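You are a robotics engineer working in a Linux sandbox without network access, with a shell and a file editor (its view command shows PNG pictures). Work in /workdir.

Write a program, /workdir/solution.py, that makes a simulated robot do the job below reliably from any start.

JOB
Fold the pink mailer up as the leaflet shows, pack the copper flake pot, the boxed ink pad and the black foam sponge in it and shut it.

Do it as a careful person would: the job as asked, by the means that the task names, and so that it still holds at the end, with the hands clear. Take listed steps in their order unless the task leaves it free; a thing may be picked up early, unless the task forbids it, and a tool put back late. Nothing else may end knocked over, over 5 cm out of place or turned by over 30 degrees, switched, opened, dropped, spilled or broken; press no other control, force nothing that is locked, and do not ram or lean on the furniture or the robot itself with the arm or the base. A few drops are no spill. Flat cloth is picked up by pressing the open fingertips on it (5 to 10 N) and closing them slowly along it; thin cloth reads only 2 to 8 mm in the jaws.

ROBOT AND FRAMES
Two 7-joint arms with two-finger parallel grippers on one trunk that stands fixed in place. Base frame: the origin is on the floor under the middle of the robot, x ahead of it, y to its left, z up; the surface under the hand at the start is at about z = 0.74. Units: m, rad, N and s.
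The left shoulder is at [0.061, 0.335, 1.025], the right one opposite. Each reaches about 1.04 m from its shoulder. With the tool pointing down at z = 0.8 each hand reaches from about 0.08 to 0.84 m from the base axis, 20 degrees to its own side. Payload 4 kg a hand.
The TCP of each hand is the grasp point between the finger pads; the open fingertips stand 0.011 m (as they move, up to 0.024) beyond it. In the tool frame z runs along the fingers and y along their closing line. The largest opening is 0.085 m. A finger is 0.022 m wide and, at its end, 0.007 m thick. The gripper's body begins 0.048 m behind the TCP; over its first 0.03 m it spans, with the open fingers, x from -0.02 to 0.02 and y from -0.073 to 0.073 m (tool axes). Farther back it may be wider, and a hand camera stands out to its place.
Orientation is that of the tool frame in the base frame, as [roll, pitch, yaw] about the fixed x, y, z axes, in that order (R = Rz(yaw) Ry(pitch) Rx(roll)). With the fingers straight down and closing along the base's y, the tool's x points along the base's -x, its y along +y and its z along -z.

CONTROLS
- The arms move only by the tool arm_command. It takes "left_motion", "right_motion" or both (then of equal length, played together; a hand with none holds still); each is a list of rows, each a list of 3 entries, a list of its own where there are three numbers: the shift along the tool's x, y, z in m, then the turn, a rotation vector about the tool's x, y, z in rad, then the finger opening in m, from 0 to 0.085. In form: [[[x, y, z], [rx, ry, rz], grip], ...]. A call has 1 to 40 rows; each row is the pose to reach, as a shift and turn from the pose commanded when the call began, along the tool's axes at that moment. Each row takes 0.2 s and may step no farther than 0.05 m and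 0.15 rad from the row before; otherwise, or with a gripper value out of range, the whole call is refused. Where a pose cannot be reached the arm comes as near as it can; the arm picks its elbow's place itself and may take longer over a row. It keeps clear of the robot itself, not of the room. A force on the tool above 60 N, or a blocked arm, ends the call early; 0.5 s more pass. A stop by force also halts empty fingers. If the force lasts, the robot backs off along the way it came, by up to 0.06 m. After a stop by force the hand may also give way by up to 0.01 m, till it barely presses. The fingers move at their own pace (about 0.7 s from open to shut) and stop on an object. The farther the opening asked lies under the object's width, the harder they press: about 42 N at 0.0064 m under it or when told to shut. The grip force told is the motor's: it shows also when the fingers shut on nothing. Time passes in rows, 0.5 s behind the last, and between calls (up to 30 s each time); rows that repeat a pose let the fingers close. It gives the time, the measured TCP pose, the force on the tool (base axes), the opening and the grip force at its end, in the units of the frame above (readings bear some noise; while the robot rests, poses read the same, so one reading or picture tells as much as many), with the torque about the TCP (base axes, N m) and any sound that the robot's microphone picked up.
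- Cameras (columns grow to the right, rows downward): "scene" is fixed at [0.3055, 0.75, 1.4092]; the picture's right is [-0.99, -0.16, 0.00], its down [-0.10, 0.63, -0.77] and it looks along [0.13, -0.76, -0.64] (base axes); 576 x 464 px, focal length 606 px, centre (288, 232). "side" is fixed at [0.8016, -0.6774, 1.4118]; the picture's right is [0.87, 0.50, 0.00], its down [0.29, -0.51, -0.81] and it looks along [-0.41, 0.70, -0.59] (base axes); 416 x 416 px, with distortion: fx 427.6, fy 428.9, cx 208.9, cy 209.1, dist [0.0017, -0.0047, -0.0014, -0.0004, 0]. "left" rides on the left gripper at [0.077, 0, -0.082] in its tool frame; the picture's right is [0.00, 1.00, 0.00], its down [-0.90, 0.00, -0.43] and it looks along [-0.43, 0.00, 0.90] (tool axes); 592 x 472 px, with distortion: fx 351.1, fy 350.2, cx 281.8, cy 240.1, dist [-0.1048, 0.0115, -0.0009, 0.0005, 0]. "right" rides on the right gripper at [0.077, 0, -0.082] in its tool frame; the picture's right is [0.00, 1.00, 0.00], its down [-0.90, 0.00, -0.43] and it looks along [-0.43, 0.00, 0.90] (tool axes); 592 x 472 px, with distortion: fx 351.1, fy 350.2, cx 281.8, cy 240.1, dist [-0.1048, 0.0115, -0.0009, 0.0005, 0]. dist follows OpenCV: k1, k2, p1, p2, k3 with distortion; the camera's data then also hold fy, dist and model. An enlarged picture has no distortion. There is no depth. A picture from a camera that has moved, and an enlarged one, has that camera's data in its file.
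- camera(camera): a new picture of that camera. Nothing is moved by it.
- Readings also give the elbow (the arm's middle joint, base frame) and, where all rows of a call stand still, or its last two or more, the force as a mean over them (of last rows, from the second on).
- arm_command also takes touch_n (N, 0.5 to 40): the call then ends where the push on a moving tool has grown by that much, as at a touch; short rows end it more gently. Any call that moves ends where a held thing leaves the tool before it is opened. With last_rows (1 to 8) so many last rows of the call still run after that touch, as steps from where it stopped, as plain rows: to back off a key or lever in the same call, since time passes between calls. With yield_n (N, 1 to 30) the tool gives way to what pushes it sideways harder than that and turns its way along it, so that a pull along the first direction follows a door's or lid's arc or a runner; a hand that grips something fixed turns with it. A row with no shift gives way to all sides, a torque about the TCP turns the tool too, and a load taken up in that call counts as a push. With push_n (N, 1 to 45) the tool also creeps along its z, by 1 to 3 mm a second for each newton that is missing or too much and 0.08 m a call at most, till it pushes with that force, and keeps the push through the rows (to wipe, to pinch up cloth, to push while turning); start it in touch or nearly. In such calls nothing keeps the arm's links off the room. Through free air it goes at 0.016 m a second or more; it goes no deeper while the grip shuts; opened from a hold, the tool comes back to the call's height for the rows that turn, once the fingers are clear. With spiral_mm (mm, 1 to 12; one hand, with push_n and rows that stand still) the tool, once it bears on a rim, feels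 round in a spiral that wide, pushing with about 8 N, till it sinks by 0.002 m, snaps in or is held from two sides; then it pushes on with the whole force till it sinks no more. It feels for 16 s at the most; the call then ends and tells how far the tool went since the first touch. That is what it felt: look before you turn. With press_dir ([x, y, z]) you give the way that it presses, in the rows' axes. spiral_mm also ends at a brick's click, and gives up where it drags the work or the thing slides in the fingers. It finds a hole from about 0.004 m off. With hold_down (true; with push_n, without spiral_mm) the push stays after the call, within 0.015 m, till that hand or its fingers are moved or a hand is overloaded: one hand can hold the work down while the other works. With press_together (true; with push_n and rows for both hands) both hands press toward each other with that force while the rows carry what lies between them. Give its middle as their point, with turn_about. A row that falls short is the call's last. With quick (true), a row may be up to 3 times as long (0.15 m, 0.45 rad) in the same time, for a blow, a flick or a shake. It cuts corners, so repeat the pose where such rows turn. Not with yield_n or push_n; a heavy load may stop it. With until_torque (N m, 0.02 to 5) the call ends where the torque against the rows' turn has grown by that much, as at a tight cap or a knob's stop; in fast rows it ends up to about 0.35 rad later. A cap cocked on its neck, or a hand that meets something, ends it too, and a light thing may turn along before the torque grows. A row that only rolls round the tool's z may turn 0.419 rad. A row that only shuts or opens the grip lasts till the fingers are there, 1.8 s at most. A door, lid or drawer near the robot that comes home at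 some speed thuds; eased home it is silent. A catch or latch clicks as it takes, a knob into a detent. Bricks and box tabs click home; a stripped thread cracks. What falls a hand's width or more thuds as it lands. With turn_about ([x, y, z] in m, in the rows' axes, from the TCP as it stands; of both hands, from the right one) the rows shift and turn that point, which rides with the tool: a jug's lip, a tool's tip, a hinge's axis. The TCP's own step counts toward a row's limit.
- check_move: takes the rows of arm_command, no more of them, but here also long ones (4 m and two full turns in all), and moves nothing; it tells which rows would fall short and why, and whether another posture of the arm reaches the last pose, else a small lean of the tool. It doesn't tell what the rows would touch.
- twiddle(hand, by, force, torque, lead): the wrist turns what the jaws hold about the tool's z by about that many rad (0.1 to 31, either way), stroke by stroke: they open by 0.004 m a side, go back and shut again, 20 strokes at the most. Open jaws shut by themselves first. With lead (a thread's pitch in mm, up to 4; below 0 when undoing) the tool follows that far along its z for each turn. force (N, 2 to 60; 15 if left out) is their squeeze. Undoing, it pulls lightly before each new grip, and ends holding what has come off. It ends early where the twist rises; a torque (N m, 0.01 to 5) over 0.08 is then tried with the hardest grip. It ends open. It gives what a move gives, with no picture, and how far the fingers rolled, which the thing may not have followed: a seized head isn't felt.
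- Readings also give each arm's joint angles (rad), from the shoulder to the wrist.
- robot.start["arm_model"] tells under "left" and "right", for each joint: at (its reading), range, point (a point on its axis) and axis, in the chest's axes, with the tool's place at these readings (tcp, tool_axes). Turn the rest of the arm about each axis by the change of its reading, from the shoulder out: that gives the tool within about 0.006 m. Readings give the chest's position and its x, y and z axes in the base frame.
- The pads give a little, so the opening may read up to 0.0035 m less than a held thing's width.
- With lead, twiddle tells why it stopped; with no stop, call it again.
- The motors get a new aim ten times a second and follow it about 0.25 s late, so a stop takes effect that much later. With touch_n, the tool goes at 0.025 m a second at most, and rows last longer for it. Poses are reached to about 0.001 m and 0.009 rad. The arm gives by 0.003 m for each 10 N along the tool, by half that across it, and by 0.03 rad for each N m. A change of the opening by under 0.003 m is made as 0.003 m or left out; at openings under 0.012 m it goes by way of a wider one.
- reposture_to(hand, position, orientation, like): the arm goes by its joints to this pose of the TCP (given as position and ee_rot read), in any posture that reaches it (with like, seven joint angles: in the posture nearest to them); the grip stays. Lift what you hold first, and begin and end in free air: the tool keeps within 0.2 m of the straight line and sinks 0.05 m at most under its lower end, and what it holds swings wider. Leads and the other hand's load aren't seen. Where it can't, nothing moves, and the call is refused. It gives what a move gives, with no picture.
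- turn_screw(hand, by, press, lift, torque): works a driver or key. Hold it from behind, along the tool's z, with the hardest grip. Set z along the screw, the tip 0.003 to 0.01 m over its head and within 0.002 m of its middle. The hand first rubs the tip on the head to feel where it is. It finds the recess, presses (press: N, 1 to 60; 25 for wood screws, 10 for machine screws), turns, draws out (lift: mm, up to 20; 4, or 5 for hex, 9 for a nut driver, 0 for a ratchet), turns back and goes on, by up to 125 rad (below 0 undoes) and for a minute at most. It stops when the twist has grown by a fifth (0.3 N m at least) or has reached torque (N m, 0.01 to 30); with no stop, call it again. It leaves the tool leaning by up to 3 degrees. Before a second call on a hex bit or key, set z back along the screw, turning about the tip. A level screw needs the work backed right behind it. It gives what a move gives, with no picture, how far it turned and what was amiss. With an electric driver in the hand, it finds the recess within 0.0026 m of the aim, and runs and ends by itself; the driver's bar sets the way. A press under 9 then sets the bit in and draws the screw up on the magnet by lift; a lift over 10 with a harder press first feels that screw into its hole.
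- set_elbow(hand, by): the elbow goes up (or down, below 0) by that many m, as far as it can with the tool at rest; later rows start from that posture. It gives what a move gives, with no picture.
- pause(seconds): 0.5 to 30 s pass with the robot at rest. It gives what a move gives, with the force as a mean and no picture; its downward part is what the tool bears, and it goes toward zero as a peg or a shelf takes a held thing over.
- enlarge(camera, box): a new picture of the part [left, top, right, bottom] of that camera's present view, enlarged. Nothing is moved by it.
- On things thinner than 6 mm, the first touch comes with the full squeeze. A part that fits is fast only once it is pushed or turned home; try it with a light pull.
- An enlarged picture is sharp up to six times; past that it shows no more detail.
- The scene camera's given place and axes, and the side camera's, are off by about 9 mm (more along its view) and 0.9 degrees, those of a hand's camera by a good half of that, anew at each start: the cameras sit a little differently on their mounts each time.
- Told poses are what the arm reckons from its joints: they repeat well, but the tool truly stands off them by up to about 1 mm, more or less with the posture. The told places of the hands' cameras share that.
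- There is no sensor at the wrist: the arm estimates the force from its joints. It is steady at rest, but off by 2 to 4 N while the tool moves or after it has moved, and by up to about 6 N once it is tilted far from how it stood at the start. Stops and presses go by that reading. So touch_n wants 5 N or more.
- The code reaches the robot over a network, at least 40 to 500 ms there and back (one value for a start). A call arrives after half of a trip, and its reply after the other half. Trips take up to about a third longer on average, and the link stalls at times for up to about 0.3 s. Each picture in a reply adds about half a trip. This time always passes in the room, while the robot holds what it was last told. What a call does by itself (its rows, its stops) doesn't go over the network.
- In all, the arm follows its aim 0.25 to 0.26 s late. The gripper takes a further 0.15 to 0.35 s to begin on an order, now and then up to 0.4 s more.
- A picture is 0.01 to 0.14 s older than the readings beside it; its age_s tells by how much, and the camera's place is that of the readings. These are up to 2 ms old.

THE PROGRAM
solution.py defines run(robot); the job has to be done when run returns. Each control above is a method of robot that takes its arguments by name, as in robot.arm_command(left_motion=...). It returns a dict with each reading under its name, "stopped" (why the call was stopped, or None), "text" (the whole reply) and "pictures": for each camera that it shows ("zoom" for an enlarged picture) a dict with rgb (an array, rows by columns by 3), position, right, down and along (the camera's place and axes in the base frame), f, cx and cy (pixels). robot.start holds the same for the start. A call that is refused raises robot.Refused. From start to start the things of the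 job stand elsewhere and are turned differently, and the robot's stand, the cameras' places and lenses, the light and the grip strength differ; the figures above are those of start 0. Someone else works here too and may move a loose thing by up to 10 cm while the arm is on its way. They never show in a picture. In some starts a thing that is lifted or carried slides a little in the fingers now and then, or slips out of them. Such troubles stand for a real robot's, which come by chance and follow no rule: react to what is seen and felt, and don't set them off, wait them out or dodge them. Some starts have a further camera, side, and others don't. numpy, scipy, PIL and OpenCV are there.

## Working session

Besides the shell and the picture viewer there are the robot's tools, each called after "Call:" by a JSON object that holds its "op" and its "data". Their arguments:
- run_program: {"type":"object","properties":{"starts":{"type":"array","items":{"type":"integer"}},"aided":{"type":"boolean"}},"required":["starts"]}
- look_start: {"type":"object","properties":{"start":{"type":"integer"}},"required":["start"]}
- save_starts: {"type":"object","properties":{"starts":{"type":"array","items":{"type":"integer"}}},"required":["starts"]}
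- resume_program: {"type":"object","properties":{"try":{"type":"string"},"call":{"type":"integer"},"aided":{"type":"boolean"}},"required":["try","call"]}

Start 0 reads:
clock: 0.0
left_position: [0.4478, 0.1048, 1.0455]
left_ee_rot: [3.142, 0.0, -3.14]
left_wrist_force: [0.0, 0.0, 0.0]
left_ft_torque: [0.0, 0.0, 0.0]
left_opening: 0.0852
left_grip_force: 0.2
left_joint angles: [0.237, 0.377, -0.424, 1.429, 0.155, 1.37, 2.475]
left_elbow: [0.2091, 0.3, 1.417]
right_position: [0.4823, -0.3628, 1.0382]
right_ee_rot: [3.142, 0.002, 3.141]
right_wrist_force: [0.0, 0.0, 0.0]
right_ft_torque: [0.0, 0.0, 0.0]
right_opening: 0.0852
right_grip_force: 0.0
right_joint angles: [0.733, 0.48, 1.257, 1.571, -0.459, 1.426, -2.585]
right_elbow: [0.2149, -0.204, 1.3951]
chest position: [-0.0002, 0.0, 1.0247]
chest axes: [[1.0, 0.0004, 0.0], [-0.0004, 1.0, 0.0], [0.0, 0.0, 1.0]]
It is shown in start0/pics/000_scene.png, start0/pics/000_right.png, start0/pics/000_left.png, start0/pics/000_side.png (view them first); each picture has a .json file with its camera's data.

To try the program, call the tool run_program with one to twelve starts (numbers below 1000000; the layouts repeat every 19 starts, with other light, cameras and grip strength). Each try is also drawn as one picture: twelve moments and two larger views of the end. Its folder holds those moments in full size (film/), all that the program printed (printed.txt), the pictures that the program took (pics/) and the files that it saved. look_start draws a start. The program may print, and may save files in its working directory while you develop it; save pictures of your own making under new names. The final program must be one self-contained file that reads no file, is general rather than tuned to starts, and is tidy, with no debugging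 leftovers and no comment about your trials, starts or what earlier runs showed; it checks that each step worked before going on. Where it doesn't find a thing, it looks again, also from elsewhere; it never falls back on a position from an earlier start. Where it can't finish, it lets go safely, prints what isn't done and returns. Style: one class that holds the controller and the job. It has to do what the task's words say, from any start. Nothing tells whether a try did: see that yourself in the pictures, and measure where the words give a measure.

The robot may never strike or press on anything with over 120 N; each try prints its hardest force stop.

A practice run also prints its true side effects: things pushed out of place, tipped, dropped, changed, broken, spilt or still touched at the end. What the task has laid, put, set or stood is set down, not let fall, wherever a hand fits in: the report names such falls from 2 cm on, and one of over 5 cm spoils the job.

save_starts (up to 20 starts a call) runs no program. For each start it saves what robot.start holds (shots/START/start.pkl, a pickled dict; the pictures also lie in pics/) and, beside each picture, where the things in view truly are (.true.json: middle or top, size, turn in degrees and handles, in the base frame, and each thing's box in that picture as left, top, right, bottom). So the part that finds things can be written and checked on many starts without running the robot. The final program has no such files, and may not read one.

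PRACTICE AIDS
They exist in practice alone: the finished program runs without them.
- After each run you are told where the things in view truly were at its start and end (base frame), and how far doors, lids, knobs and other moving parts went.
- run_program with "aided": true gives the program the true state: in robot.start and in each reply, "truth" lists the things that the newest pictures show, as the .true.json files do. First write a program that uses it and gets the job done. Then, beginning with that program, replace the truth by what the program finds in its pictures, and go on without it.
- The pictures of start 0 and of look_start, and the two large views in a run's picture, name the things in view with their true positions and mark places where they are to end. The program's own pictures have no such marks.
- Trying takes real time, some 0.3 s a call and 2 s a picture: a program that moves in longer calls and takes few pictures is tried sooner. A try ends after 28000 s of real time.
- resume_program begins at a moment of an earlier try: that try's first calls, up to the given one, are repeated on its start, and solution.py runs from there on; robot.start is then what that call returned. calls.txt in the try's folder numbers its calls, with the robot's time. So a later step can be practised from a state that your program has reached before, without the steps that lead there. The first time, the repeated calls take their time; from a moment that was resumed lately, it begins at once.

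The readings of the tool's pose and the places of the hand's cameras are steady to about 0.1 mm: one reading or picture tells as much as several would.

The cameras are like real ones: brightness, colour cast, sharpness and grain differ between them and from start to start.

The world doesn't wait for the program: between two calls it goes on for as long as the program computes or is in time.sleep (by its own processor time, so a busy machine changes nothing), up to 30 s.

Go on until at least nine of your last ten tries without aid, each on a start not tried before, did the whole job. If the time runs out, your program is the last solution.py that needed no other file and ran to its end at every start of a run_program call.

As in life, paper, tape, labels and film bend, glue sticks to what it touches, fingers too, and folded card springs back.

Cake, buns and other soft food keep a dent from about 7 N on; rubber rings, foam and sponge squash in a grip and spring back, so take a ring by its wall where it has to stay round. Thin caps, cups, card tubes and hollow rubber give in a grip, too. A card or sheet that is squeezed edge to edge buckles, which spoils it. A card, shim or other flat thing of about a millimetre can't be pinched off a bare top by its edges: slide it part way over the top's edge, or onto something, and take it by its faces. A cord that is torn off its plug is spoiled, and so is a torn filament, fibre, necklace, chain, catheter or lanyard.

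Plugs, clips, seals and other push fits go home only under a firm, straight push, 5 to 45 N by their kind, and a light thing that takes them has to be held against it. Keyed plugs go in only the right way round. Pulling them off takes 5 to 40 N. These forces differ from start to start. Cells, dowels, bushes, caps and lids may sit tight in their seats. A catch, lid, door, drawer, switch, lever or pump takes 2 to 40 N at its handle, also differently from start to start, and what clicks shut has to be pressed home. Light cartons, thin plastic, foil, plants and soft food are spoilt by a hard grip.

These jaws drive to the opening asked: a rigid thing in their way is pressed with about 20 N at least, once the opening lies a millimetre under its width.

```bash
cd /workdir; ls -laR . | head -50; cat start0/pics/*.json; nproc; free -g; python3 -V; pip list 2>/dev/null
```

```text
.:
total 16
drwxr-xr-x  4 agent agent 4096 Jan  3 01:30 .
drwxr-xr-x 22 root  root  4096 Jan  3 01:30 ..
drwxr-xr-x  2 agent agent 4096 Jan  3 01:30 pics
drwxr-xr-x  3 agent agent 4096 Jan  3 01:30 start0

./pics:
total 8
drwxr-xr-x 2 agent agent 4096 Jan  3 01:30 .
drwxr-xr-x 4 agent agent 4096 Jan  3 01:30 ..

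./start0:
total 12
drwxr-xr-x 3 agent agent 4096 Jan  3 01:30 .
drwxr-xr-x 4 agent agent 4096 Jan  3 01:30 ..
drwxr-xr-x 2 agent agent 4096 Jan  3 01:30 pics

./start0/pics:
total 1456
drwxr-xr-x 2 agent agent   4096 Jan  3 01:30 .
drwxr-xr-x 3 agent agent   4096 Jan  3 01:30 ..
-rw-r--r-- 1 agent agent    274 Jan  1  1970 000_left.json
-rw-r--r-- 1 agent agent 422923 Jan  1  1970 000_left.png
-rw-r--r-- 1 agent agent    275 Jan  1  1970 000_right.json
-rw-r--r-- 1 agent agent 358075 Jan  1  1970 000_right.png
-rw-r--r-- 1 agent agent    194 Jan  1  1970 000_scene.json
-rw-r--r-- 1 agent agent 380587 Jan  1  1970 000_scene.png
-rw-r--r-- 1 agent agent    278 Jan  1  1970 000_side.json
-rw-r--r-- 1 agent agent 297210 Jan  1  1970 000_side.png
{"position": [0.3715, 0.1046, 1.1278], "right": [-0.0026, 1.0, 0.0016], "down": [0.9029, 0.0017, 0.4299], "along": [0.4299, 0.0027, -0.9029], "f": 351.1, "cx": 281.8, "cy": 240.1, "fy": 350.2, "dist": [-0.1048, 0.0115, -0.0009, 0.0005, 0], "model": "radial", "age_s": 0.106}{"position": [0.4052, -0.3635, 1.1194], "right": [-0.0025, 1.0, 0.0004], "down": [0.9023, 0.0021, 0.4311], "along": [0.4311, 0.0015, -0.9023], "f": 351.1, "cx": 281.8, "cy": 240.1, "fy": 350.2, "dist": [-0.1048, 0.0115, -0.0009, 0.0005, 0], "model": "radial", "age_s": 0.083}{"position": [0.3055, 0.75, 1.4092], "right": [-0.9865, -0.1637, 0.0], "down": [-0.105, 0.6326, -0.7673], "along": [0.1256, -0.757, -0.6413], "f": 606.5, "cx": 288.0, "cy": 232.0, "age_s": 0.11}{"position": [0.8016, -0.6774, 1.4118], "right": [0.8652, 0.5015, 0.0], "down": [0.2942, -0.5077, -0.8098], "along": [-0.4061, 0.7006, -0.5868], "f": 427.6, "cx": 208.9, "cy": 209.1, "fy": 428.9, "dist": [0.0017, -0.0047, -0.0014, -0.0004, 0], "model": "radial", "age_s": 0.093}2
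               total        used        free      shared  buff/cache   available
Mem:               3           0           3           0           0           3
Swap:              0           0           0
Python 3.13.15
```

View /workdir/start0/pics/000_scene.png

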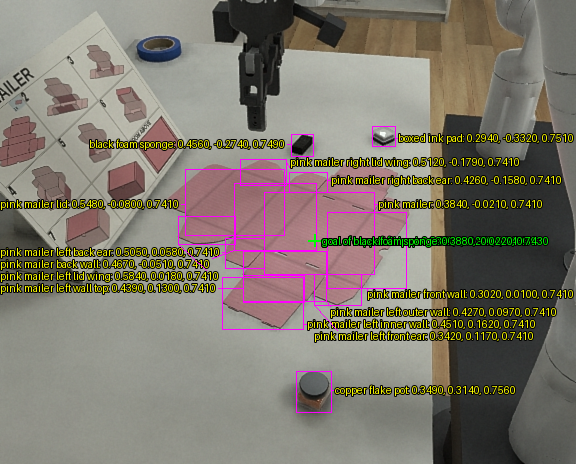

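View /workdir/start0/pics/000_right.png

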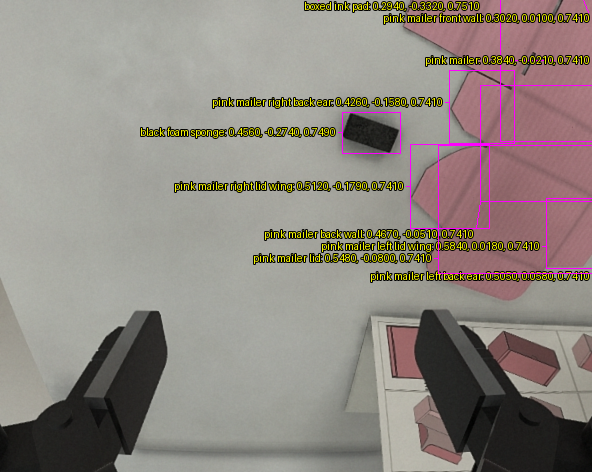

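View /workdir/start0/pics/000_left.png

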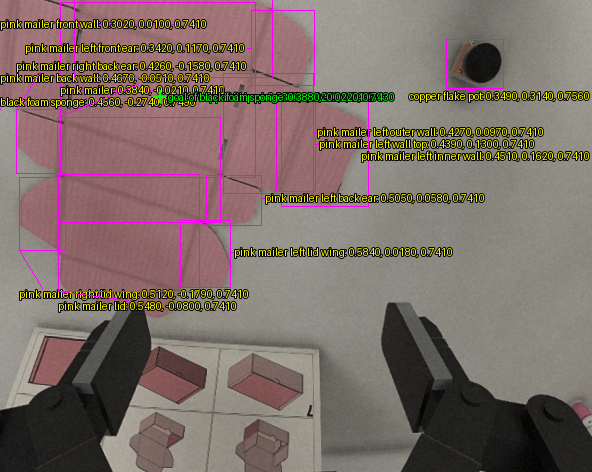

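View /workdir/start0/pics/000_side.png

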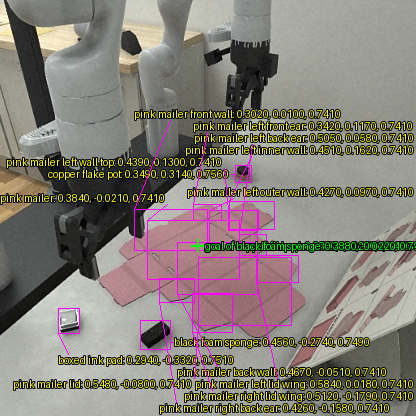

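Call:
{"op": "save_starts", "data": {"starts": [0,1,2,3,4,5,6,7,8,9,10,11,12,13,14,15,16,17,18]}}

```text
shots/0: start.pkl, pics/000_scene.true.json, pics/000_right.true.json, pics/000_left.true.json, pics/000_side.true.json
shots/1: start.pkl, pics/000_scene.true.json, pics/000_right.true.json, pics/000_left.true.json, pics/000_side.true.json
shots/2: start.pkl, pics/000_scene.true.json, pics/000_right.true.json, pics/000_left.true.json, pics/000_side.true.json
shots/3: start.pkl, pics/000_scene.true.json, pics/000_right.true.json, pics/000_left.true.json, pics/000_side.true.json
shots/4: start.pkl, pics/000_scene.true.json, pics/000_right.true.json, pics/000_left.true.json, pics/000_side.true.json
shots/5: start.pkl, pics/000_scene.true.json, pics/000_right.true.json, pics/000_left.true.json, pics/000_side.true.json
shots/6: start.pkl, pics/000_scene.true.json, pics/000_right.true.json, pics/000_left.true.json, pics/000_side.true.json
shots/7: start.pkl, pics/000_scene.true.json, pics/000_right.true.json, pics/000_left.true.json, pics/000_side.true.json
shots/8: start.pkl, pics/000_scene.true.json, pics/000_right.true.json, pics/000_left.true.json, pics/000_side.true.json
shots/9: start.pkl, pics/000_scene.true.json, pics/000_right.true.json, pics/000_left.true.json, pics/000_side.true.json
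shots/10: start.pkl, pics/000_scene.true.json, pics/000_right.true.json, pics/000_left.true.json, pics/000_side.true.json
shots/11: start.pkl, pics/000_scene.true.json, pics/000_right.true.json, pics/000_left.true.json, pics/000_side.true.json
shots/12: start.pkl, pics/000_scene.true.json, pics/000_right.true.json, pics/000_left.true.json, pics/000_side.true.json
shots/13: start.pkl, pics/000_scene.true.json, pics/000_right.true.json, pics/000_left.true.json, pics/000_side.true.json
shots/14: start.pkl, pics/000_scene.true.json, pics/000_right.true.json, pics/000_left.true.json, pics/000_side.true.json
shots/15: start.pkl, pics/000_scene.true.json, pics/000_right.true.json, pics/000_left.true.json, pics/000_side.true.json
shots/16: start.pkl, pics/000_scene.true.json, pics/000_right.true.json, pics/000_left.true.json, pics/000_side.true.json
shots/17: start.pkl, pics/000_scene.true.json, pics/000_right.true.json, pics/000_left.true.json, pics/000_side.true.json
shots/18: start.pkl, pics/000_scene.true.json, pics/000_right.true.json, pics/000_left.true.json, pics/000_side.true.json
```

```bash
cd /workdir; ls shots/0 shots/0/pics; cat shots/0/pics/000_scene.true.json; echo; python3 -c "
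import pickle
s=pickle.load(open('shots/0/start.pkl','rb'))
for k,v in s.items():
    if k=='pictures':
        for c,p in v.items(): print(c,{a:(b if a!='rgb' else b.shape) for a,b in p.items()})
    else: print(k,':',v)
"; python3 -c "import numpy,scipy,cv2,PIL;print(numpy.__version__,scipy.__version__,cv2.__version__,PIL.__version__)"; python3 -c "import matplotlib; print(matplotlib.__version__)"
```

```text
shots/0:
pics
start.pkl

shots/0/pics:
000_left.json
000_left.png
000_left.true.json
000_right.json
000_right.png
000_right.true.json
000_scene.json
000_scene.png
000_scene.true.json
000_side.json
000_side.png
000_side.true.json
{"time_s": 0.0, "things": [{"name": "pink mailer", "centre": [0.384, -0.021, 0.741], "size": [0.186, 0.113, 0.003], "yaw": -110.0, "tilt": 0, "foot_top_z": [0.74, 0.743], "box": [264, 192, 374, 274]}, {"name": "copper flake pot", "centre": [0.349, 0.314, 0.756], "size": [0.038, 0.037, 0.032], "yaw": 162.0, "tilt": 0, "foot_top_z": [0.74, 0.772], "box": [296, 371, 331, 412]}, {"name": "pink mailer inside", "top": [0.388, -0.022, 0.743], "size": [0.142, 0.086], "yaw": -110.0}, {"name": "boxed ink pad", "centre": [0.294, -0.332, 0.751], "size": [0.035, 0.035, 0.022], "yaw": 137.0, "tilt": 0, "foot_top_z": [0.74, 0.762], "box": [372, 126, 395, 146]}, {"name": "black foam sponge", "centre": [0.456, -0.274, 0.749], "corners": [[0.438, -0.295, 0.751], [0.46, -0.302, 0.752], [0.475, -0.254, 0.752], [0.452, -0.247, 0.752]], "top_z": 0.757, "box": [291, 134, 313, 156]}, {"name": "pink mailer left outer wall", "centre": [0.427, 0.097, 0.741], "moves": "turns", "axis": [0.94, -0.34, 0.0], "pivot": [0.416, 0.067, 0.741], "now": -0.0, "shut_open": [90.0, 0.0], "box": [243, 251, 326, 301]}, {"name": "pink mailer left wall top", "centre": [0.439, 0.13, 0.741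], "moves": "turns", "axis": [0.94, -0.34, 0.0], "pivot": [0.438, 0.126, 0.741], "now": 0.0, "shut_open": [90.0, 0.0], "box": [243, 275, 304, 302]}, {"name": "pink mailer left inner wall", "centre": [0.451, 0.162, 0.741], "handles": [[0.459, 0.184, 0.741]], "moves": "turns", "axis": [0.94, -0.34, 0.0], "pivot": [0.44, 0.133, 0.741], "now": 0.0, "shut_open": [90.0, 0.0], "box": [222, 277, 303, 329]}, {"name": "pink mailer left back ear", "centre": [0.505, 0.058, 0.741], "handles": [[0.508, 0.077, 0.741]], "moves": "turns", "axis": [0.94, -0.34, 0.0], "pivot": [0.498, 0.033, 0.741], "now": 0.0, "shut_open": [90.0, 0.0], "box": [225, 238, 264, 268]}, {"name": "pink mailer left front ear", "centre": [0.342, 0.117, 0.741], "handles": [[0.352, 0.134, 0.741]], "moves": "turns", "axis": [0.94, -0.34, 0.0], "pivot": [0.331, 0.094, 0.741], "now": -0.0, "shut_open": [90.0, 0.0], "box": [314, 274, 361, 305]}, {"name": "pink mailer back wall", "centre": [0.467, -0.051, 0.741], "moves": "turns", "axis": [-0.34, -0.94, 0.0], "pivot": [0.437, -0.04, 0.741], "now": -0.0, "shut_open": [90.0, 0.0], "box": [234, 183, 316, 250]}, {"name": "pink mailer left lid wing", "centre": [0.584, 0.018, 0.741], "handles": [[0.603, 0.036, 0.741]], "moves": "turns", "axis": [0.94, -0.34, 0.0], "pivot": [0.574, -0.003, 0.741], "now": 0.0, "shut_open": [90.0, 0.0], "box": [178, 216, 235, 244]}, {"name": "pink mailer right lid wing", "centre": [0.512, -0.179, 0.741], "handles": [[0.515, -0.205, 0.741]], "moves": "turns", "axis": [-0.94, 0.34, 0.0], "pivot": [0.518, -0.157, 0.741], "now": 0.0, "shut_open": [90.0, 0.0], "box": [240, 159, 286, 185]}, {"name": "pink mailer front wall", "centre": [0.302, 0.01, 0.741], "moves": "turns", "axis": [0.34, 0.94, 0.0], "pivot": [0.331, -0.001, 0.741], "now": 0.0, "shut_open":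 [90.0, 0.0], "box": [327, 212, 406, 288]}, {"name": "pink mailer right back ear", "centre": [0.426, -0.158, 0.741], "handles": [[0.416, -0.175, 0.741]], "moves": "turns", "axis": [-0.94, 0.34, 0.0], "pivot": [0.437, -0.135, 0.741], "now": 0.0, "shut_open": [90.0, 0.0], "box": [289, 172, 327, 192]}, {"name": "pink mailer lid", "centre": [0.548, -0.08, 0.741], "moves": "turns", "axis": [-0.34, -0.94, 0.0], "pivot": [0.496, -0.062, 0.741], "now": -0.0, "shut_open": [90.0, 0.0], "box": [185, 169, 284, 235]}]}
stopped : None
text : clock: 0.0
left_position: [0.4478, 0.1048, 1.0455]
left_ee_rot: [3.142, 0.0, -3.14]
left_wrist_force: [0.0, 0.0, 0.0]
left_ft_torque: [0.0, 0.0, 0.0]
left_opening: 0.0852
left_grip_force: 0.2
left_joint angles: [0.237, 0.377, -0.424, 1.429, 0.155, 1.37, 2.475]
left_elbow: [0.2091, 0.3, 1.417]
right_position: [0.4823, -0.3628, 1.0382]
right_ee_rot: [3.142, 0.002, 3.141]
right_wrist_force: [0.0, 0.0, 0.0]
right_ft_torque: [0.0, 0.0, 0.0]
right_opening: 0.0852
right_grip_force: 0.0
right_joint angles: [0.733, 0.48, 1.257, 1.571, -0.459, 1.426, -2.585]
right_elbow: [0.2149, -0.204, 1.3951]
chest position: [-0.0002, 0.0, 1.0247]
chest axes: [[1.0, 0.0004, 0.0], [-0.0004, 1.0, 0.0], [0.0, 0.0, 1.0]]
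clock : 0.0
left_position : [0.4478, 0.1048, 1.0455]
left_ee_rot : [3.142, 0.0, -3.14]
left_wrist_force : [0.0, 0.0, 0.0]
left_ft_torque : [0.0, 0.0, 0.0]
left_opening : 0.0852
left_grip_force : 0.2
left_joint angles : [0.237, 0.377, -0.424, 1.429, 0.155, 1.37, 2.475]
left_elbow : [0.2091, 0.3, 1.417]
right_position : [0.4823, -0.3628, 1.0382]
right_ee_rot : [3.142, 0.002, 3.141]
right_wrist_force : [0.0, 0.0, 0.0]
right_ft_torque : [0.0, 0.0, 0.0]
right_opening : 0.0852
right_grip_force : 0.0
right_joint angles : [0.733, 0.48, 1.257, 1.571, -0.459, 1.426, -2.585]
right_elbow : [0.2149, -0.204, 1.3951]
chest position : [-0.0002, 0.0, 1.0247]
chest axes : [[1.0, 0.0004, 0.0], [-0.0004, 1.0, 0.0], [0.0, 0.0, 1.0]]
scene {'position': array([0.3055, 0.75  , 1.4092]), 'right': array([-0.9865, -0.1637,  0.    ]), 'down': array([-0.105 ,  0.6326, -0.7673]), 'along': array([ 0.1256, -0.757 , -0.6413]), 'f': 606.5, 'cx': 288.0, 'cy': 232.0, 'age_s': 0.11, 'rgb': (464, 576, 3)}
right {'position': array([ 0.4052, -0.3635,  1.1194]), 'right': array([-2.5e-03,  1.0e+00,  4.0e-04]), 'down': array([0.9023, 0.0021, 0.4311]), 'along': array([ 0.4311,  0.0015, -0.9023]), 'f': 351.1, 'cx': 281.8, 'cy': 240.1, 'fy': 350.2, 'dist': array([-0.1048,  0.0115, -0.0009,  0.0005,  0.    ]), 'model': 'radial', 'age_s': 0.083, 'rgb': (472, 592, 3)}
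left {'position': array([0.3715, 0.1046, 1.1278]), 'right': array([-0.0026,  1.    ,  0.0016]), 'down': array([0.9029, 0.0017, 0.4299]), 'along': array([ 0.4299,  0.0027, -0.9029]), 'f': 351.1, 'cx': 281.8, 'cy': 240.1, 'fy': 350.2, 'dist': array([-0.1048,  0.0115, -0.0009,  0.0005,  0.    ]), 'model': 'radial', 'age_s': 0.106, 'rgb': (472, 592, 3)}
side {'position': array([ 0.8016, -0.6774,  1.4118]), 'right': array([0.8652, 0.5015, 0.    ]), 'down': array([ 0.2942, -0.5077, -0.8098]), 'along': array([-0.4061,  0.7006, -0.5868]), 'f': 427.6, 'cx': 208.9, 'cy': 209.1, 'fy': 428.9, 'dist': array([ 0.0017, -0.0047, -0.0014, -0.0004,  0.    ]), 'model': 'radial', 'age_s': 0.093, 'rgb': (416, 416, 3)}
arm_model : {'left': {'at': [0.23684, 0.37699, -0.42446, 1.4289, 0.15586, 1.36956, 2.47488], 'range': [[-3.05433, 3.05433], [-2.19911, 2.19911], [-3.05433, 3.05433], [0.03491, 2.53073], [-3.05433, 3.05433], [-2.04204, 2.04204], [-3.05433, 3.05433]], 'point': [[0.06, 0.33, -0.1284], [0.0613, 0.3352, 0.0], [0.1381, 0.3232, 0.1956], [0.2096, 0.3, 0.3922], [0.3664, 0.1688, 0.3513], [0.4479, 0.1045, 0.3301], [0.4478, 0.1045, 0.1626]], 'axis': [[0.0, 0.0, -1.0], [0.2346, 0.9721, 0.0], [0.3579, -0.0864, 0.9298], [0.586, 0.796, -0.1516], [0.7703, -0.6053, -0.2006], [0.6179, 0.7862, 0.0004], [-0.0004, 0.0008, -1.0]], 'slides': [False, False, False, False, False, False, False], 'tcp': [0.4477, 0.1046, 0.0206], 'tool_axes': [[-1.0, -0.0005, 0.0004], [-0.0005, 1.0, 0.0008], [-0.0004, 0.0008, -1.0]]}, 'right': {'at': [0.73269, 0.47979, 1.25611, 1.57027, -0.45972, 1.42681, -2.58448], 'range': [[-3.05433, 3.05433], [-2.19911, 2.19911], [-3.05433, 3.05433], [0.03491, 2.53073], [-3.05433, 3.05433], [-2.04204, 2.04204], [-3.05433, 3.05433]], 'point': [[0.06, -0.33, -0.1284], [0.0636, -0.334, 0.0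], [0.1401, -0.2738, 0.1866], [0.2149, -0.2038, 0.3705], [0.3927, -0.3077, 0.338], [0.4819, -0.363, 0.3229], [0.4821, -0.3629, 0.1554]], 'axis': [[0.0, 0.0, 1.0], [-0.6688, 0.7434, 0.0], [-0.3432, -0.3087, -0.8871], [0.42, 0.7943, -0.4389], [-0.8403, 0.523, 0.1424], [0.5285, 0.849, 0.0002], [-0.0011, 0.0004, 1.0]], 'slides': [False, False, False, False, False, False, False], 'tcp': [0.4823, -0.3629, 0.0134], 'tool_axes': [[-1.0, -0.0003, -0.001], [-0.0003, 1.0, -0.0004], [0.0011, -0.0004, -1.0]]}}
2.3.5 1.16.1 4.12.0 12.3.0Traceback (most recent call last):
  File "<string>", line 1, in <module>
    import matplotlib; print(matplotlib.__version__)
    ^^^^^^^^^^^^^^^^^
ModuleNotFoundError: No module named 'matplotlib'
```

```bash
cd /workdir; cat > /tmp/summ.py <<'E'
import json,pickle,glob,numpy as np
for s in range(19):
    T={}
    for f in glob.glob(f'shots/{s}/pics/*.true.json'):
        for t in json.load(open(f))['things']: T[t['name']]=t
    st=pickle.load(open(f'shots/{s}/start.pkl','rb'))
    m=T['pink mailer']
    print(s,list(st['pictures'].keys()),'L',st['left_position'],'R',st['right_position'],'chest',st['chest position'])
    print('   mailer',m['centre'],m['size'],m['yaw'])
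    for n,t in T.items():
        if not n.startswith('pink mailer'): print('     ',n,t.get('centre'),t.get('size'),t.get('yaw'),t.get('top_z'),t.get('corners'))
E
python3 /tmp/summ.py
python3 - <<'E'
from PIL import Image
ims=[Image.open(f'/workdir/shots/{s}/pics/000_scene.png') for s in range(19)]
print([i.size for i in ims])
for k in range(0,19,6):
    W=Image.new('RGB',(640*3,500*2))
    for j,im in enumerate(ims[k:k+6]):
        W.paste(im,((j%3)*640,(j//3)*500))
    W.save(f'/tmp/m{k}.png')
E
```

```text
0 ['scene', 'right', 'left', 'side'] L [0.4478, 0.1048, 1.0455] R [0.4823, -0.3628, 1.0382] chest [-0.0002, 0.0, 1.0247]
   mailer [0.384, -0.021, 0.741] [0.186, 0.113, 0.003] -110.0
      copper flake pot [0.349, 0.314, 0.756] [0.038, 0.037, 0.032] 162.0 None None
      boxed ink pad [0.294, -0.332, 0.751] [0.035, 0.035, 0.022] 137.0 None None
      black foam sponge [0.456, -0.274, 0.749] None None 0.757 [[0.438, -0.295, 0.751], [0.46, -0.302, 0.752], [0.475, -0.254, 0.752], [0.452, -0.247, 0.752]]
1 ['scene', 'right', 'left', 'side'] L [0.4933, 0.2282, 0.9884] R [0.5051, -0.2003, 1.035] chest [-0.0001, -0.0, 1.0248]
   mailer [0.463, 0.064, 0.741] [0.186, 0.113, 0.003] -85.0
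      copper flake pot [0.45, 0.391, 0.756] [0.038, 0.037, 0.032] -172.0 None None
      boxed ink pad [0.396, -0.233, 0.751] [0.035, 0.035, 0.022] 68.0 None None
      black foam sponge [0.531, -0.199, 0.749] None None 0.757 [[0.508, -0.183, 0.752], [0.532, -0.227, 0.752], [0.553, -0.215, 0.752], [0.529, -0.172, 0.751]]
2 ['scene', 'right', 'left', 'side'] L [0.5339, 0.0984, 1.0105] R [0.4733, -0.2675, 1.0535] chest [-0.0002, 0.0, 1.0246]
   mailer [0.55, -0.003, 0.741] [0.186, 0.113, 0.003] -101.0
      copper flake pot [0.427, 0.214, 0.756] [0.038, 0.037, 0.032] -142.0 None None
      boxed ink pad [0.495, -0.313, 0.751] [0.035, 0.035, 0.022] -121.0 None None
      black foam sponge [0.571, -0.321, 0.749] None None 0.757 [[0.547, -0.334, 0.752], [0.567, -0.348, 0.752], [0.595, -0.307, 0.751], [0.575, -0.293, 0.752]]
3 ['scene', 'right', 'left', 'side'] L [0.5179, 0.3538, 1.0182] R [0.5045, -0.2025, 1.0512] chest [0.0, -0.0, 1.0248]
   mailer [0.559, 0.118, 0.741] [0.186, 0.113, 0.003] -58.0
      copper flake pot [0.495, 0.442, 0.756] [0.038, 0.037, 0.032] -146.0 None None
      boxed ink pad [0.51, -0.199, 0.751] [0.035, 0.035, 0.022] 105.0 None None
      black foam sponge [0.592, -0.24, 0.749] None None 0.757 [[0.565, -0.245, 0.752], [0.579, -0.264, 0.752], [0.618, -0.234, 0.751], [0.604, -0.215, 0.752]]
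4 ['scene', 'right', 'left', 'side'] L [0.518, 0.1641, 1.0329] R [0.4621, -0.2862, 1.0787] chest [0.0001, -0.0001, 1.0249]
   mailer [0.545, -0.068, 0.741] [0.186, 0.113, 0.003] -105.0
      copper flake pot [0.484, 0.289, 0.756] [0.038, 0.037, 0.032] 171.0 None None
      boxed ink pad [0.432, -0.32, 0.751] [0.035, 0.035, 0.022] -36.0 None None
      black foam sponge [0.615, -0.355, 0.749] None None 0.757 [[0.588, -0.347, 0.752], [0.626, -0.38, 0.751], [0.641, -0.362, 0.752], [0.604, -0.329, 0.752]]
5 ['scene', 'right', 'left', 'side'] L [0.5566, 0.2895, 0.9775] R [0.508, -0.1925, 1.0173] chest [-0.0, 0.0002, 1.0246]
   mailer [0.49, 0.059, 0.741] [0.186, 0.113, 0.003] -66.0
      copper flake pot [0.413, 0.369, 0.756] [0.038, 0.037, 0.032] 44.0 None None
      boxed ink pad [0.415, -0.223, 0.751] [0.035, 0.035, 0.022] 173.0 None None
      black foam sponge [0.549, -0.234, 0.749] None None 0.757 [[0.534, -0.211, 0.752], [0.541, -0.26, 0.752], [0.564, -0.257, 0.752], [0.557, -0.208, 0.751]]
6 ['scene', 'right', 'left', 'side'] L [0.442, 0.1251, 1.0589] R [0.4648, -0.2809, 1.0479] chest [-0.0, 0.0001, 1.0248]
   mailer [0.542, -0.06, 0.741] [0.186, 0.113, 0.003] -48.0
      copper flake pot [0.501, 0.26, 0.756] [0.038, 0.037, 0.032] 159.0 None None
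      boxed ink pad [0.452, -0.386, 0.751] [0.035, 0.035, 0.022] 104.0 None None
      black foam sponge [0.588, -0.396, 0.749] None None 0.757 [[0.568, -0.415, 0.751], [0.59, -0.423, 0.752], [0.608, -0.377, 0.752], [0.586, -0.368, 0.752]]
7 ['scene', 'right', 'left', 'side'] L [0.5118, 0.1837, 1.0204] R [0.4683, -0.2749, 1.0538] chest [-0.0002, -0.0001, 1.0249]
   mailer [0.531, -0.001, 0.741] [0.186, 0.113, 0.003] 111.0
      copper flake pot [0.393, 0.274, 0.756] [0.038, 0.037, 0.032] -165.0 None None
      boxed ink pad [0.404, -0.306, 0.751] [0.035, 0.035, 0.022] -76.0 None None
      black foam sponge [0.489, -0.265, 0.749] None None 0.757 [[0.475, -0.288, 0.751], [0.498, -0.291, 0.752], [0.504, -0.242, 0.752], [0.481, -0.239, 0.752]]
8 ['scene', 'right', 'left', 'side'] L [0.4278, 0.1681, 1.08] R [0.4881, -0.2386, 1.0087] chest [-0.0002, -0.0, 1.0247]
   mailer [0.376, 0.015, 0.741] [0.186, 0.113, 0.003] -89.0
      copper flake pot [0.301, 0.36, 0.756] [0.038, 0.037, 0.032] 168.0 None None
      boxed ink pad [0.312, -0.302, 0.751] [0.035, 0.035, 0.022] -135.0 None None
      black foam sponge [0.442, -0.252, 0.749] None None 0.757 [[0.428, -0.229, 0.752], [0.433, -0.278, 0.751], [0.456, -0.276, 0.752], [0.451, -0.227, 0.752]]
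9 ['scene', 'right', 'left', 'side'] L [0.4503, 0.0926, 1.0667] R [0.4556, -0.2966, 1.0489] chest [-0.0, 0.0, 1.0249]
   mailer [0.569, -0.043, 0.741] [0.186, 0.113, 0.003] -40.0
      copper flake pot [0.433, 0.236, 0.756] [0.038, 0.037, 0.032] -45.0 None None
      boxed ink pad [0.468, -0.38, 0.751] [0.035, 0.035, 0.022] 83.0 None None
      black foam sponge [0.584, -0.318, 0.749] None None 0.757 [[0.559, -0.306, 0.751], [0.559, -0.33, 0.752], [0.609, -0.329, 0.752], [0.608, -0.305, 0.752]]
10 ['scene', 'right', 'left', 'side'] L [0.4582, 0.041, 0.976] R [0.5128, -0.4131, 1.0721] chest [-0.0, -0.0001, 1.0248]
   mailer [0.35, -0.038, 0.741] [0.186, 0.113, 0.003] -82.0
      copper flake pot [0.37, 0.272, 0.756] [0.038, 0.037, 0.032] -156.0 None None
      boxed ink pad [0.333, -0.406, 0.751] [0.035, 0.035, 0.022] -105.0 None None
      black foam sponge [0.418, -0.358, 0.749] None None 0.757 [[0.393, -0.346, 0.752], [0.425, -0.384, 0.751], [0.443, -0.369, 0.752], [0.411, -0.331, 0.752]]
11 ['scene', 'right', 'left', 'side'] L [0.4302, 0.1616, 1.0572] R [0.4933, -0.2272, 1.0071] chest [-0.0001, -0.0001, 1.0248]
   mailer [0.533, 0.044, 0.741] [0.186, 0.113, 0.003] -103.0
      copper flake pot [0.458, 0.336, 0.756] [0.038, 0.037, 0.032] -133.0 None None
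      boxed ink pad [0.465, -0.272, 0.751] [0.035, 0.035, 0.022] -67.0 None None
      black foam sponge [0.561, -0.247, 0.749] None None 0.757 [[0.534, -0.242, 0.752], [0.54, -0.265, 0.752], [0.588, -0.253, 0.751], [0.582, -0.23, 0.752]]
12 ['scene', 'right', 'left', 'side'] L [0.4573, 0.0493, 0.9753] R [0.4794, -0.4036, 0.9994] chest [-0.0001, -0.0, 1.0249]
   mailer [0.442, -0.047, 0.741] [0.186, 0.113, 0.003] -58.0
      copper flake pot [0.426, 0.244, 0.756] [0.038, 0.037, 0.032] 143.0 None None
      boxed ink pad [0.389, -0.325, 0.751] [0.035, 0.035, 0.022] -62.0 None None
      black foam sponge [0.474, -0.374, 0.749] None None 0.757 [[0.447, -0.381, 0.752], [0.496, -0.391, 0.752], [0.501, -0.368, 0.752], [0.452, -0.358, 0.751]]
13 ['scene', 'right', 'left', 'side'] L [0.5165, 0.1683, 1.0004] R [0.5263, -0.3568, 0.998] chest [0.0001, -0.0002, 1.0248]
   mailer [0.547, -0.021, 0.741] [0.186, 0.113, 0.003] -63.0
      copper flake pot [0.484, 0.289, 0.756] [0.038, 0.037, 0.032] 144.0 None None
      boxed ink pad [0.433, -0.337, 0.751] [0.035, 0.035, 0.022] -65.0 None None
      black foam sponge [0.526, -0.303, 0.749] None None 0.757 [[0.514, -0.279, 0.752], [0.515, -0.329, 0.751], [0.539, -0.328, 0.752], [0.537, -0.278, 0.752]]
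14 ['scene', 'right', 'left', 'side'] L [0.4981, 0.218, 1.0129] R [0.5491, -0.3032, 0.9857] chest [0.0001, -0.0, 1.0248]
   mailer [0.566, 0.035, 0.741] [0.186, 0.113, 0.003] -29.0
      copper flake pot [0.468, 0.332, 0.756] [0.038, 0.037, 0.032] -164.0 None None
      boxed ink pad [0.493, -0.274, 0.751] [0.035, 0.035, 0.022] -66.0 None None
      black foam sponge [0.595, -0.34, 0.749] None None 0.757 [[0.571, -0.353, 0.751], [0.59, -0.367, 0.752], [0.62, -0.327, 0.752], [0.601, -0.313, 0.752]]
15 ['scene', 'right', 'left', 'side'] L [0.4626, 0.2855, 1.0468] R [0.4408, -0.1323, 1.0771] chest [-0.0001, 0.0001, 1.0247]
   mailer [0.426, 0.098, 0.741] [0.186, 0.113, 0.003] -123.0
      copper flake pot [0.367, 0.374, 0.756] [0.038, 0.037, 0.032] -133.0 None None
      boxed ink pad [0.336, -0.259, 0.751] [0.035, 0.035, 0.022] -161.0 None None
      black foam sponge [0.513, -0.256, 0.749] None None 0.757 [[0.488, -0.266, 0.752], [0.537, -0.269, 0.752], [0.539, -0.246, 0.752], [0.489, -0.243, 0.751]]
16 ['scene', 'right', 'left', 'side'] L [0.4882, 0.2386, 1.0445] R [0.5067, -0.1942, 1.0186] chest [-0.0001, -0.0003, 1.0249]
   mailer [0.541, 0.041, 0.741] [0.186, 0.113, 0.003] -110.0
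      copper flake pot [0.52, 0.337, 0.756] [0.038, 0.037, 0.032] 46.0 None None
      boxed ink pad [0.438, -0.241, 0.751] [0.035, 0.035, 0.022] -169.0 None None
      black foam sponge [0.608, -0.259, 0.749] None None 0.757 [[0.588, -0.241, 0.752], [0.607, -0.287, 0.751], [0.629, -0.278, 0.752], [0.609, -0.232, 0.752]]
17 ['scene', 'right', 'left', 'side'] L [0.5229, 0.1481, 0.9948] R [0.5481, -0.305, 0.9861] chest [0.0001, -0.0002, 1.025]
   mailer [0.572, -0.017, 0.741] [0.186, 0.113, 0.003] -31.0
      copper flake pot [0.463, 0.262, 0.756] [0.038, 0.037, 0.032] -11.0 None None
      boxed ink pad [0.509, -0.276, 0.751] [0.035, 0.035, 0.022] 86.0 None None
      black foam sponge [0.573, -0.272, 0.749] None None 0.757 [[0.561, -0.247, 0.752], [0.561, -0.296, 0.751], [0.584, -0.297, 0.752], [0.585, -0.247, 0.752]]
18 ['scene', 'right', 'left', 'side'] L [0.4725, 0.2668, 1.003] R [0.5189, -0.1628, 0.9845] chest [-0.0001, -0.0002, 1.0249]
   mailer [0.542, 0.072, 0.741] [0.186, 0.113, 0.003] -30.0
      copper flake pot [0.409, 0.39, 0.756] [0.038, 0.037, 0.032] -69.0 None None
      boxed ink pad [0.438, -0.222, 0.751] [0.035, 0.035, 0.022] -151.0 None None
      black foam sponge [0.565, -0.289, 0.749] None None 0.757 [[0.539, -0.298, 0.751], [0.556, -0.315, 0.752], [0.591, -0.28, 0.752], [0.575, -0.263, 0.752]]
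[(576, 464), (576, 464), (576, 464), (576, 464), (576, 464), (576, 464), (576, 464), (576, 464), (576, 464), (576, 464), (576, 464), (576, 464), (576, 464), (576, 464), (576, 464), (576, 464), (576, 464), (576, 464), (576, 464)]
```

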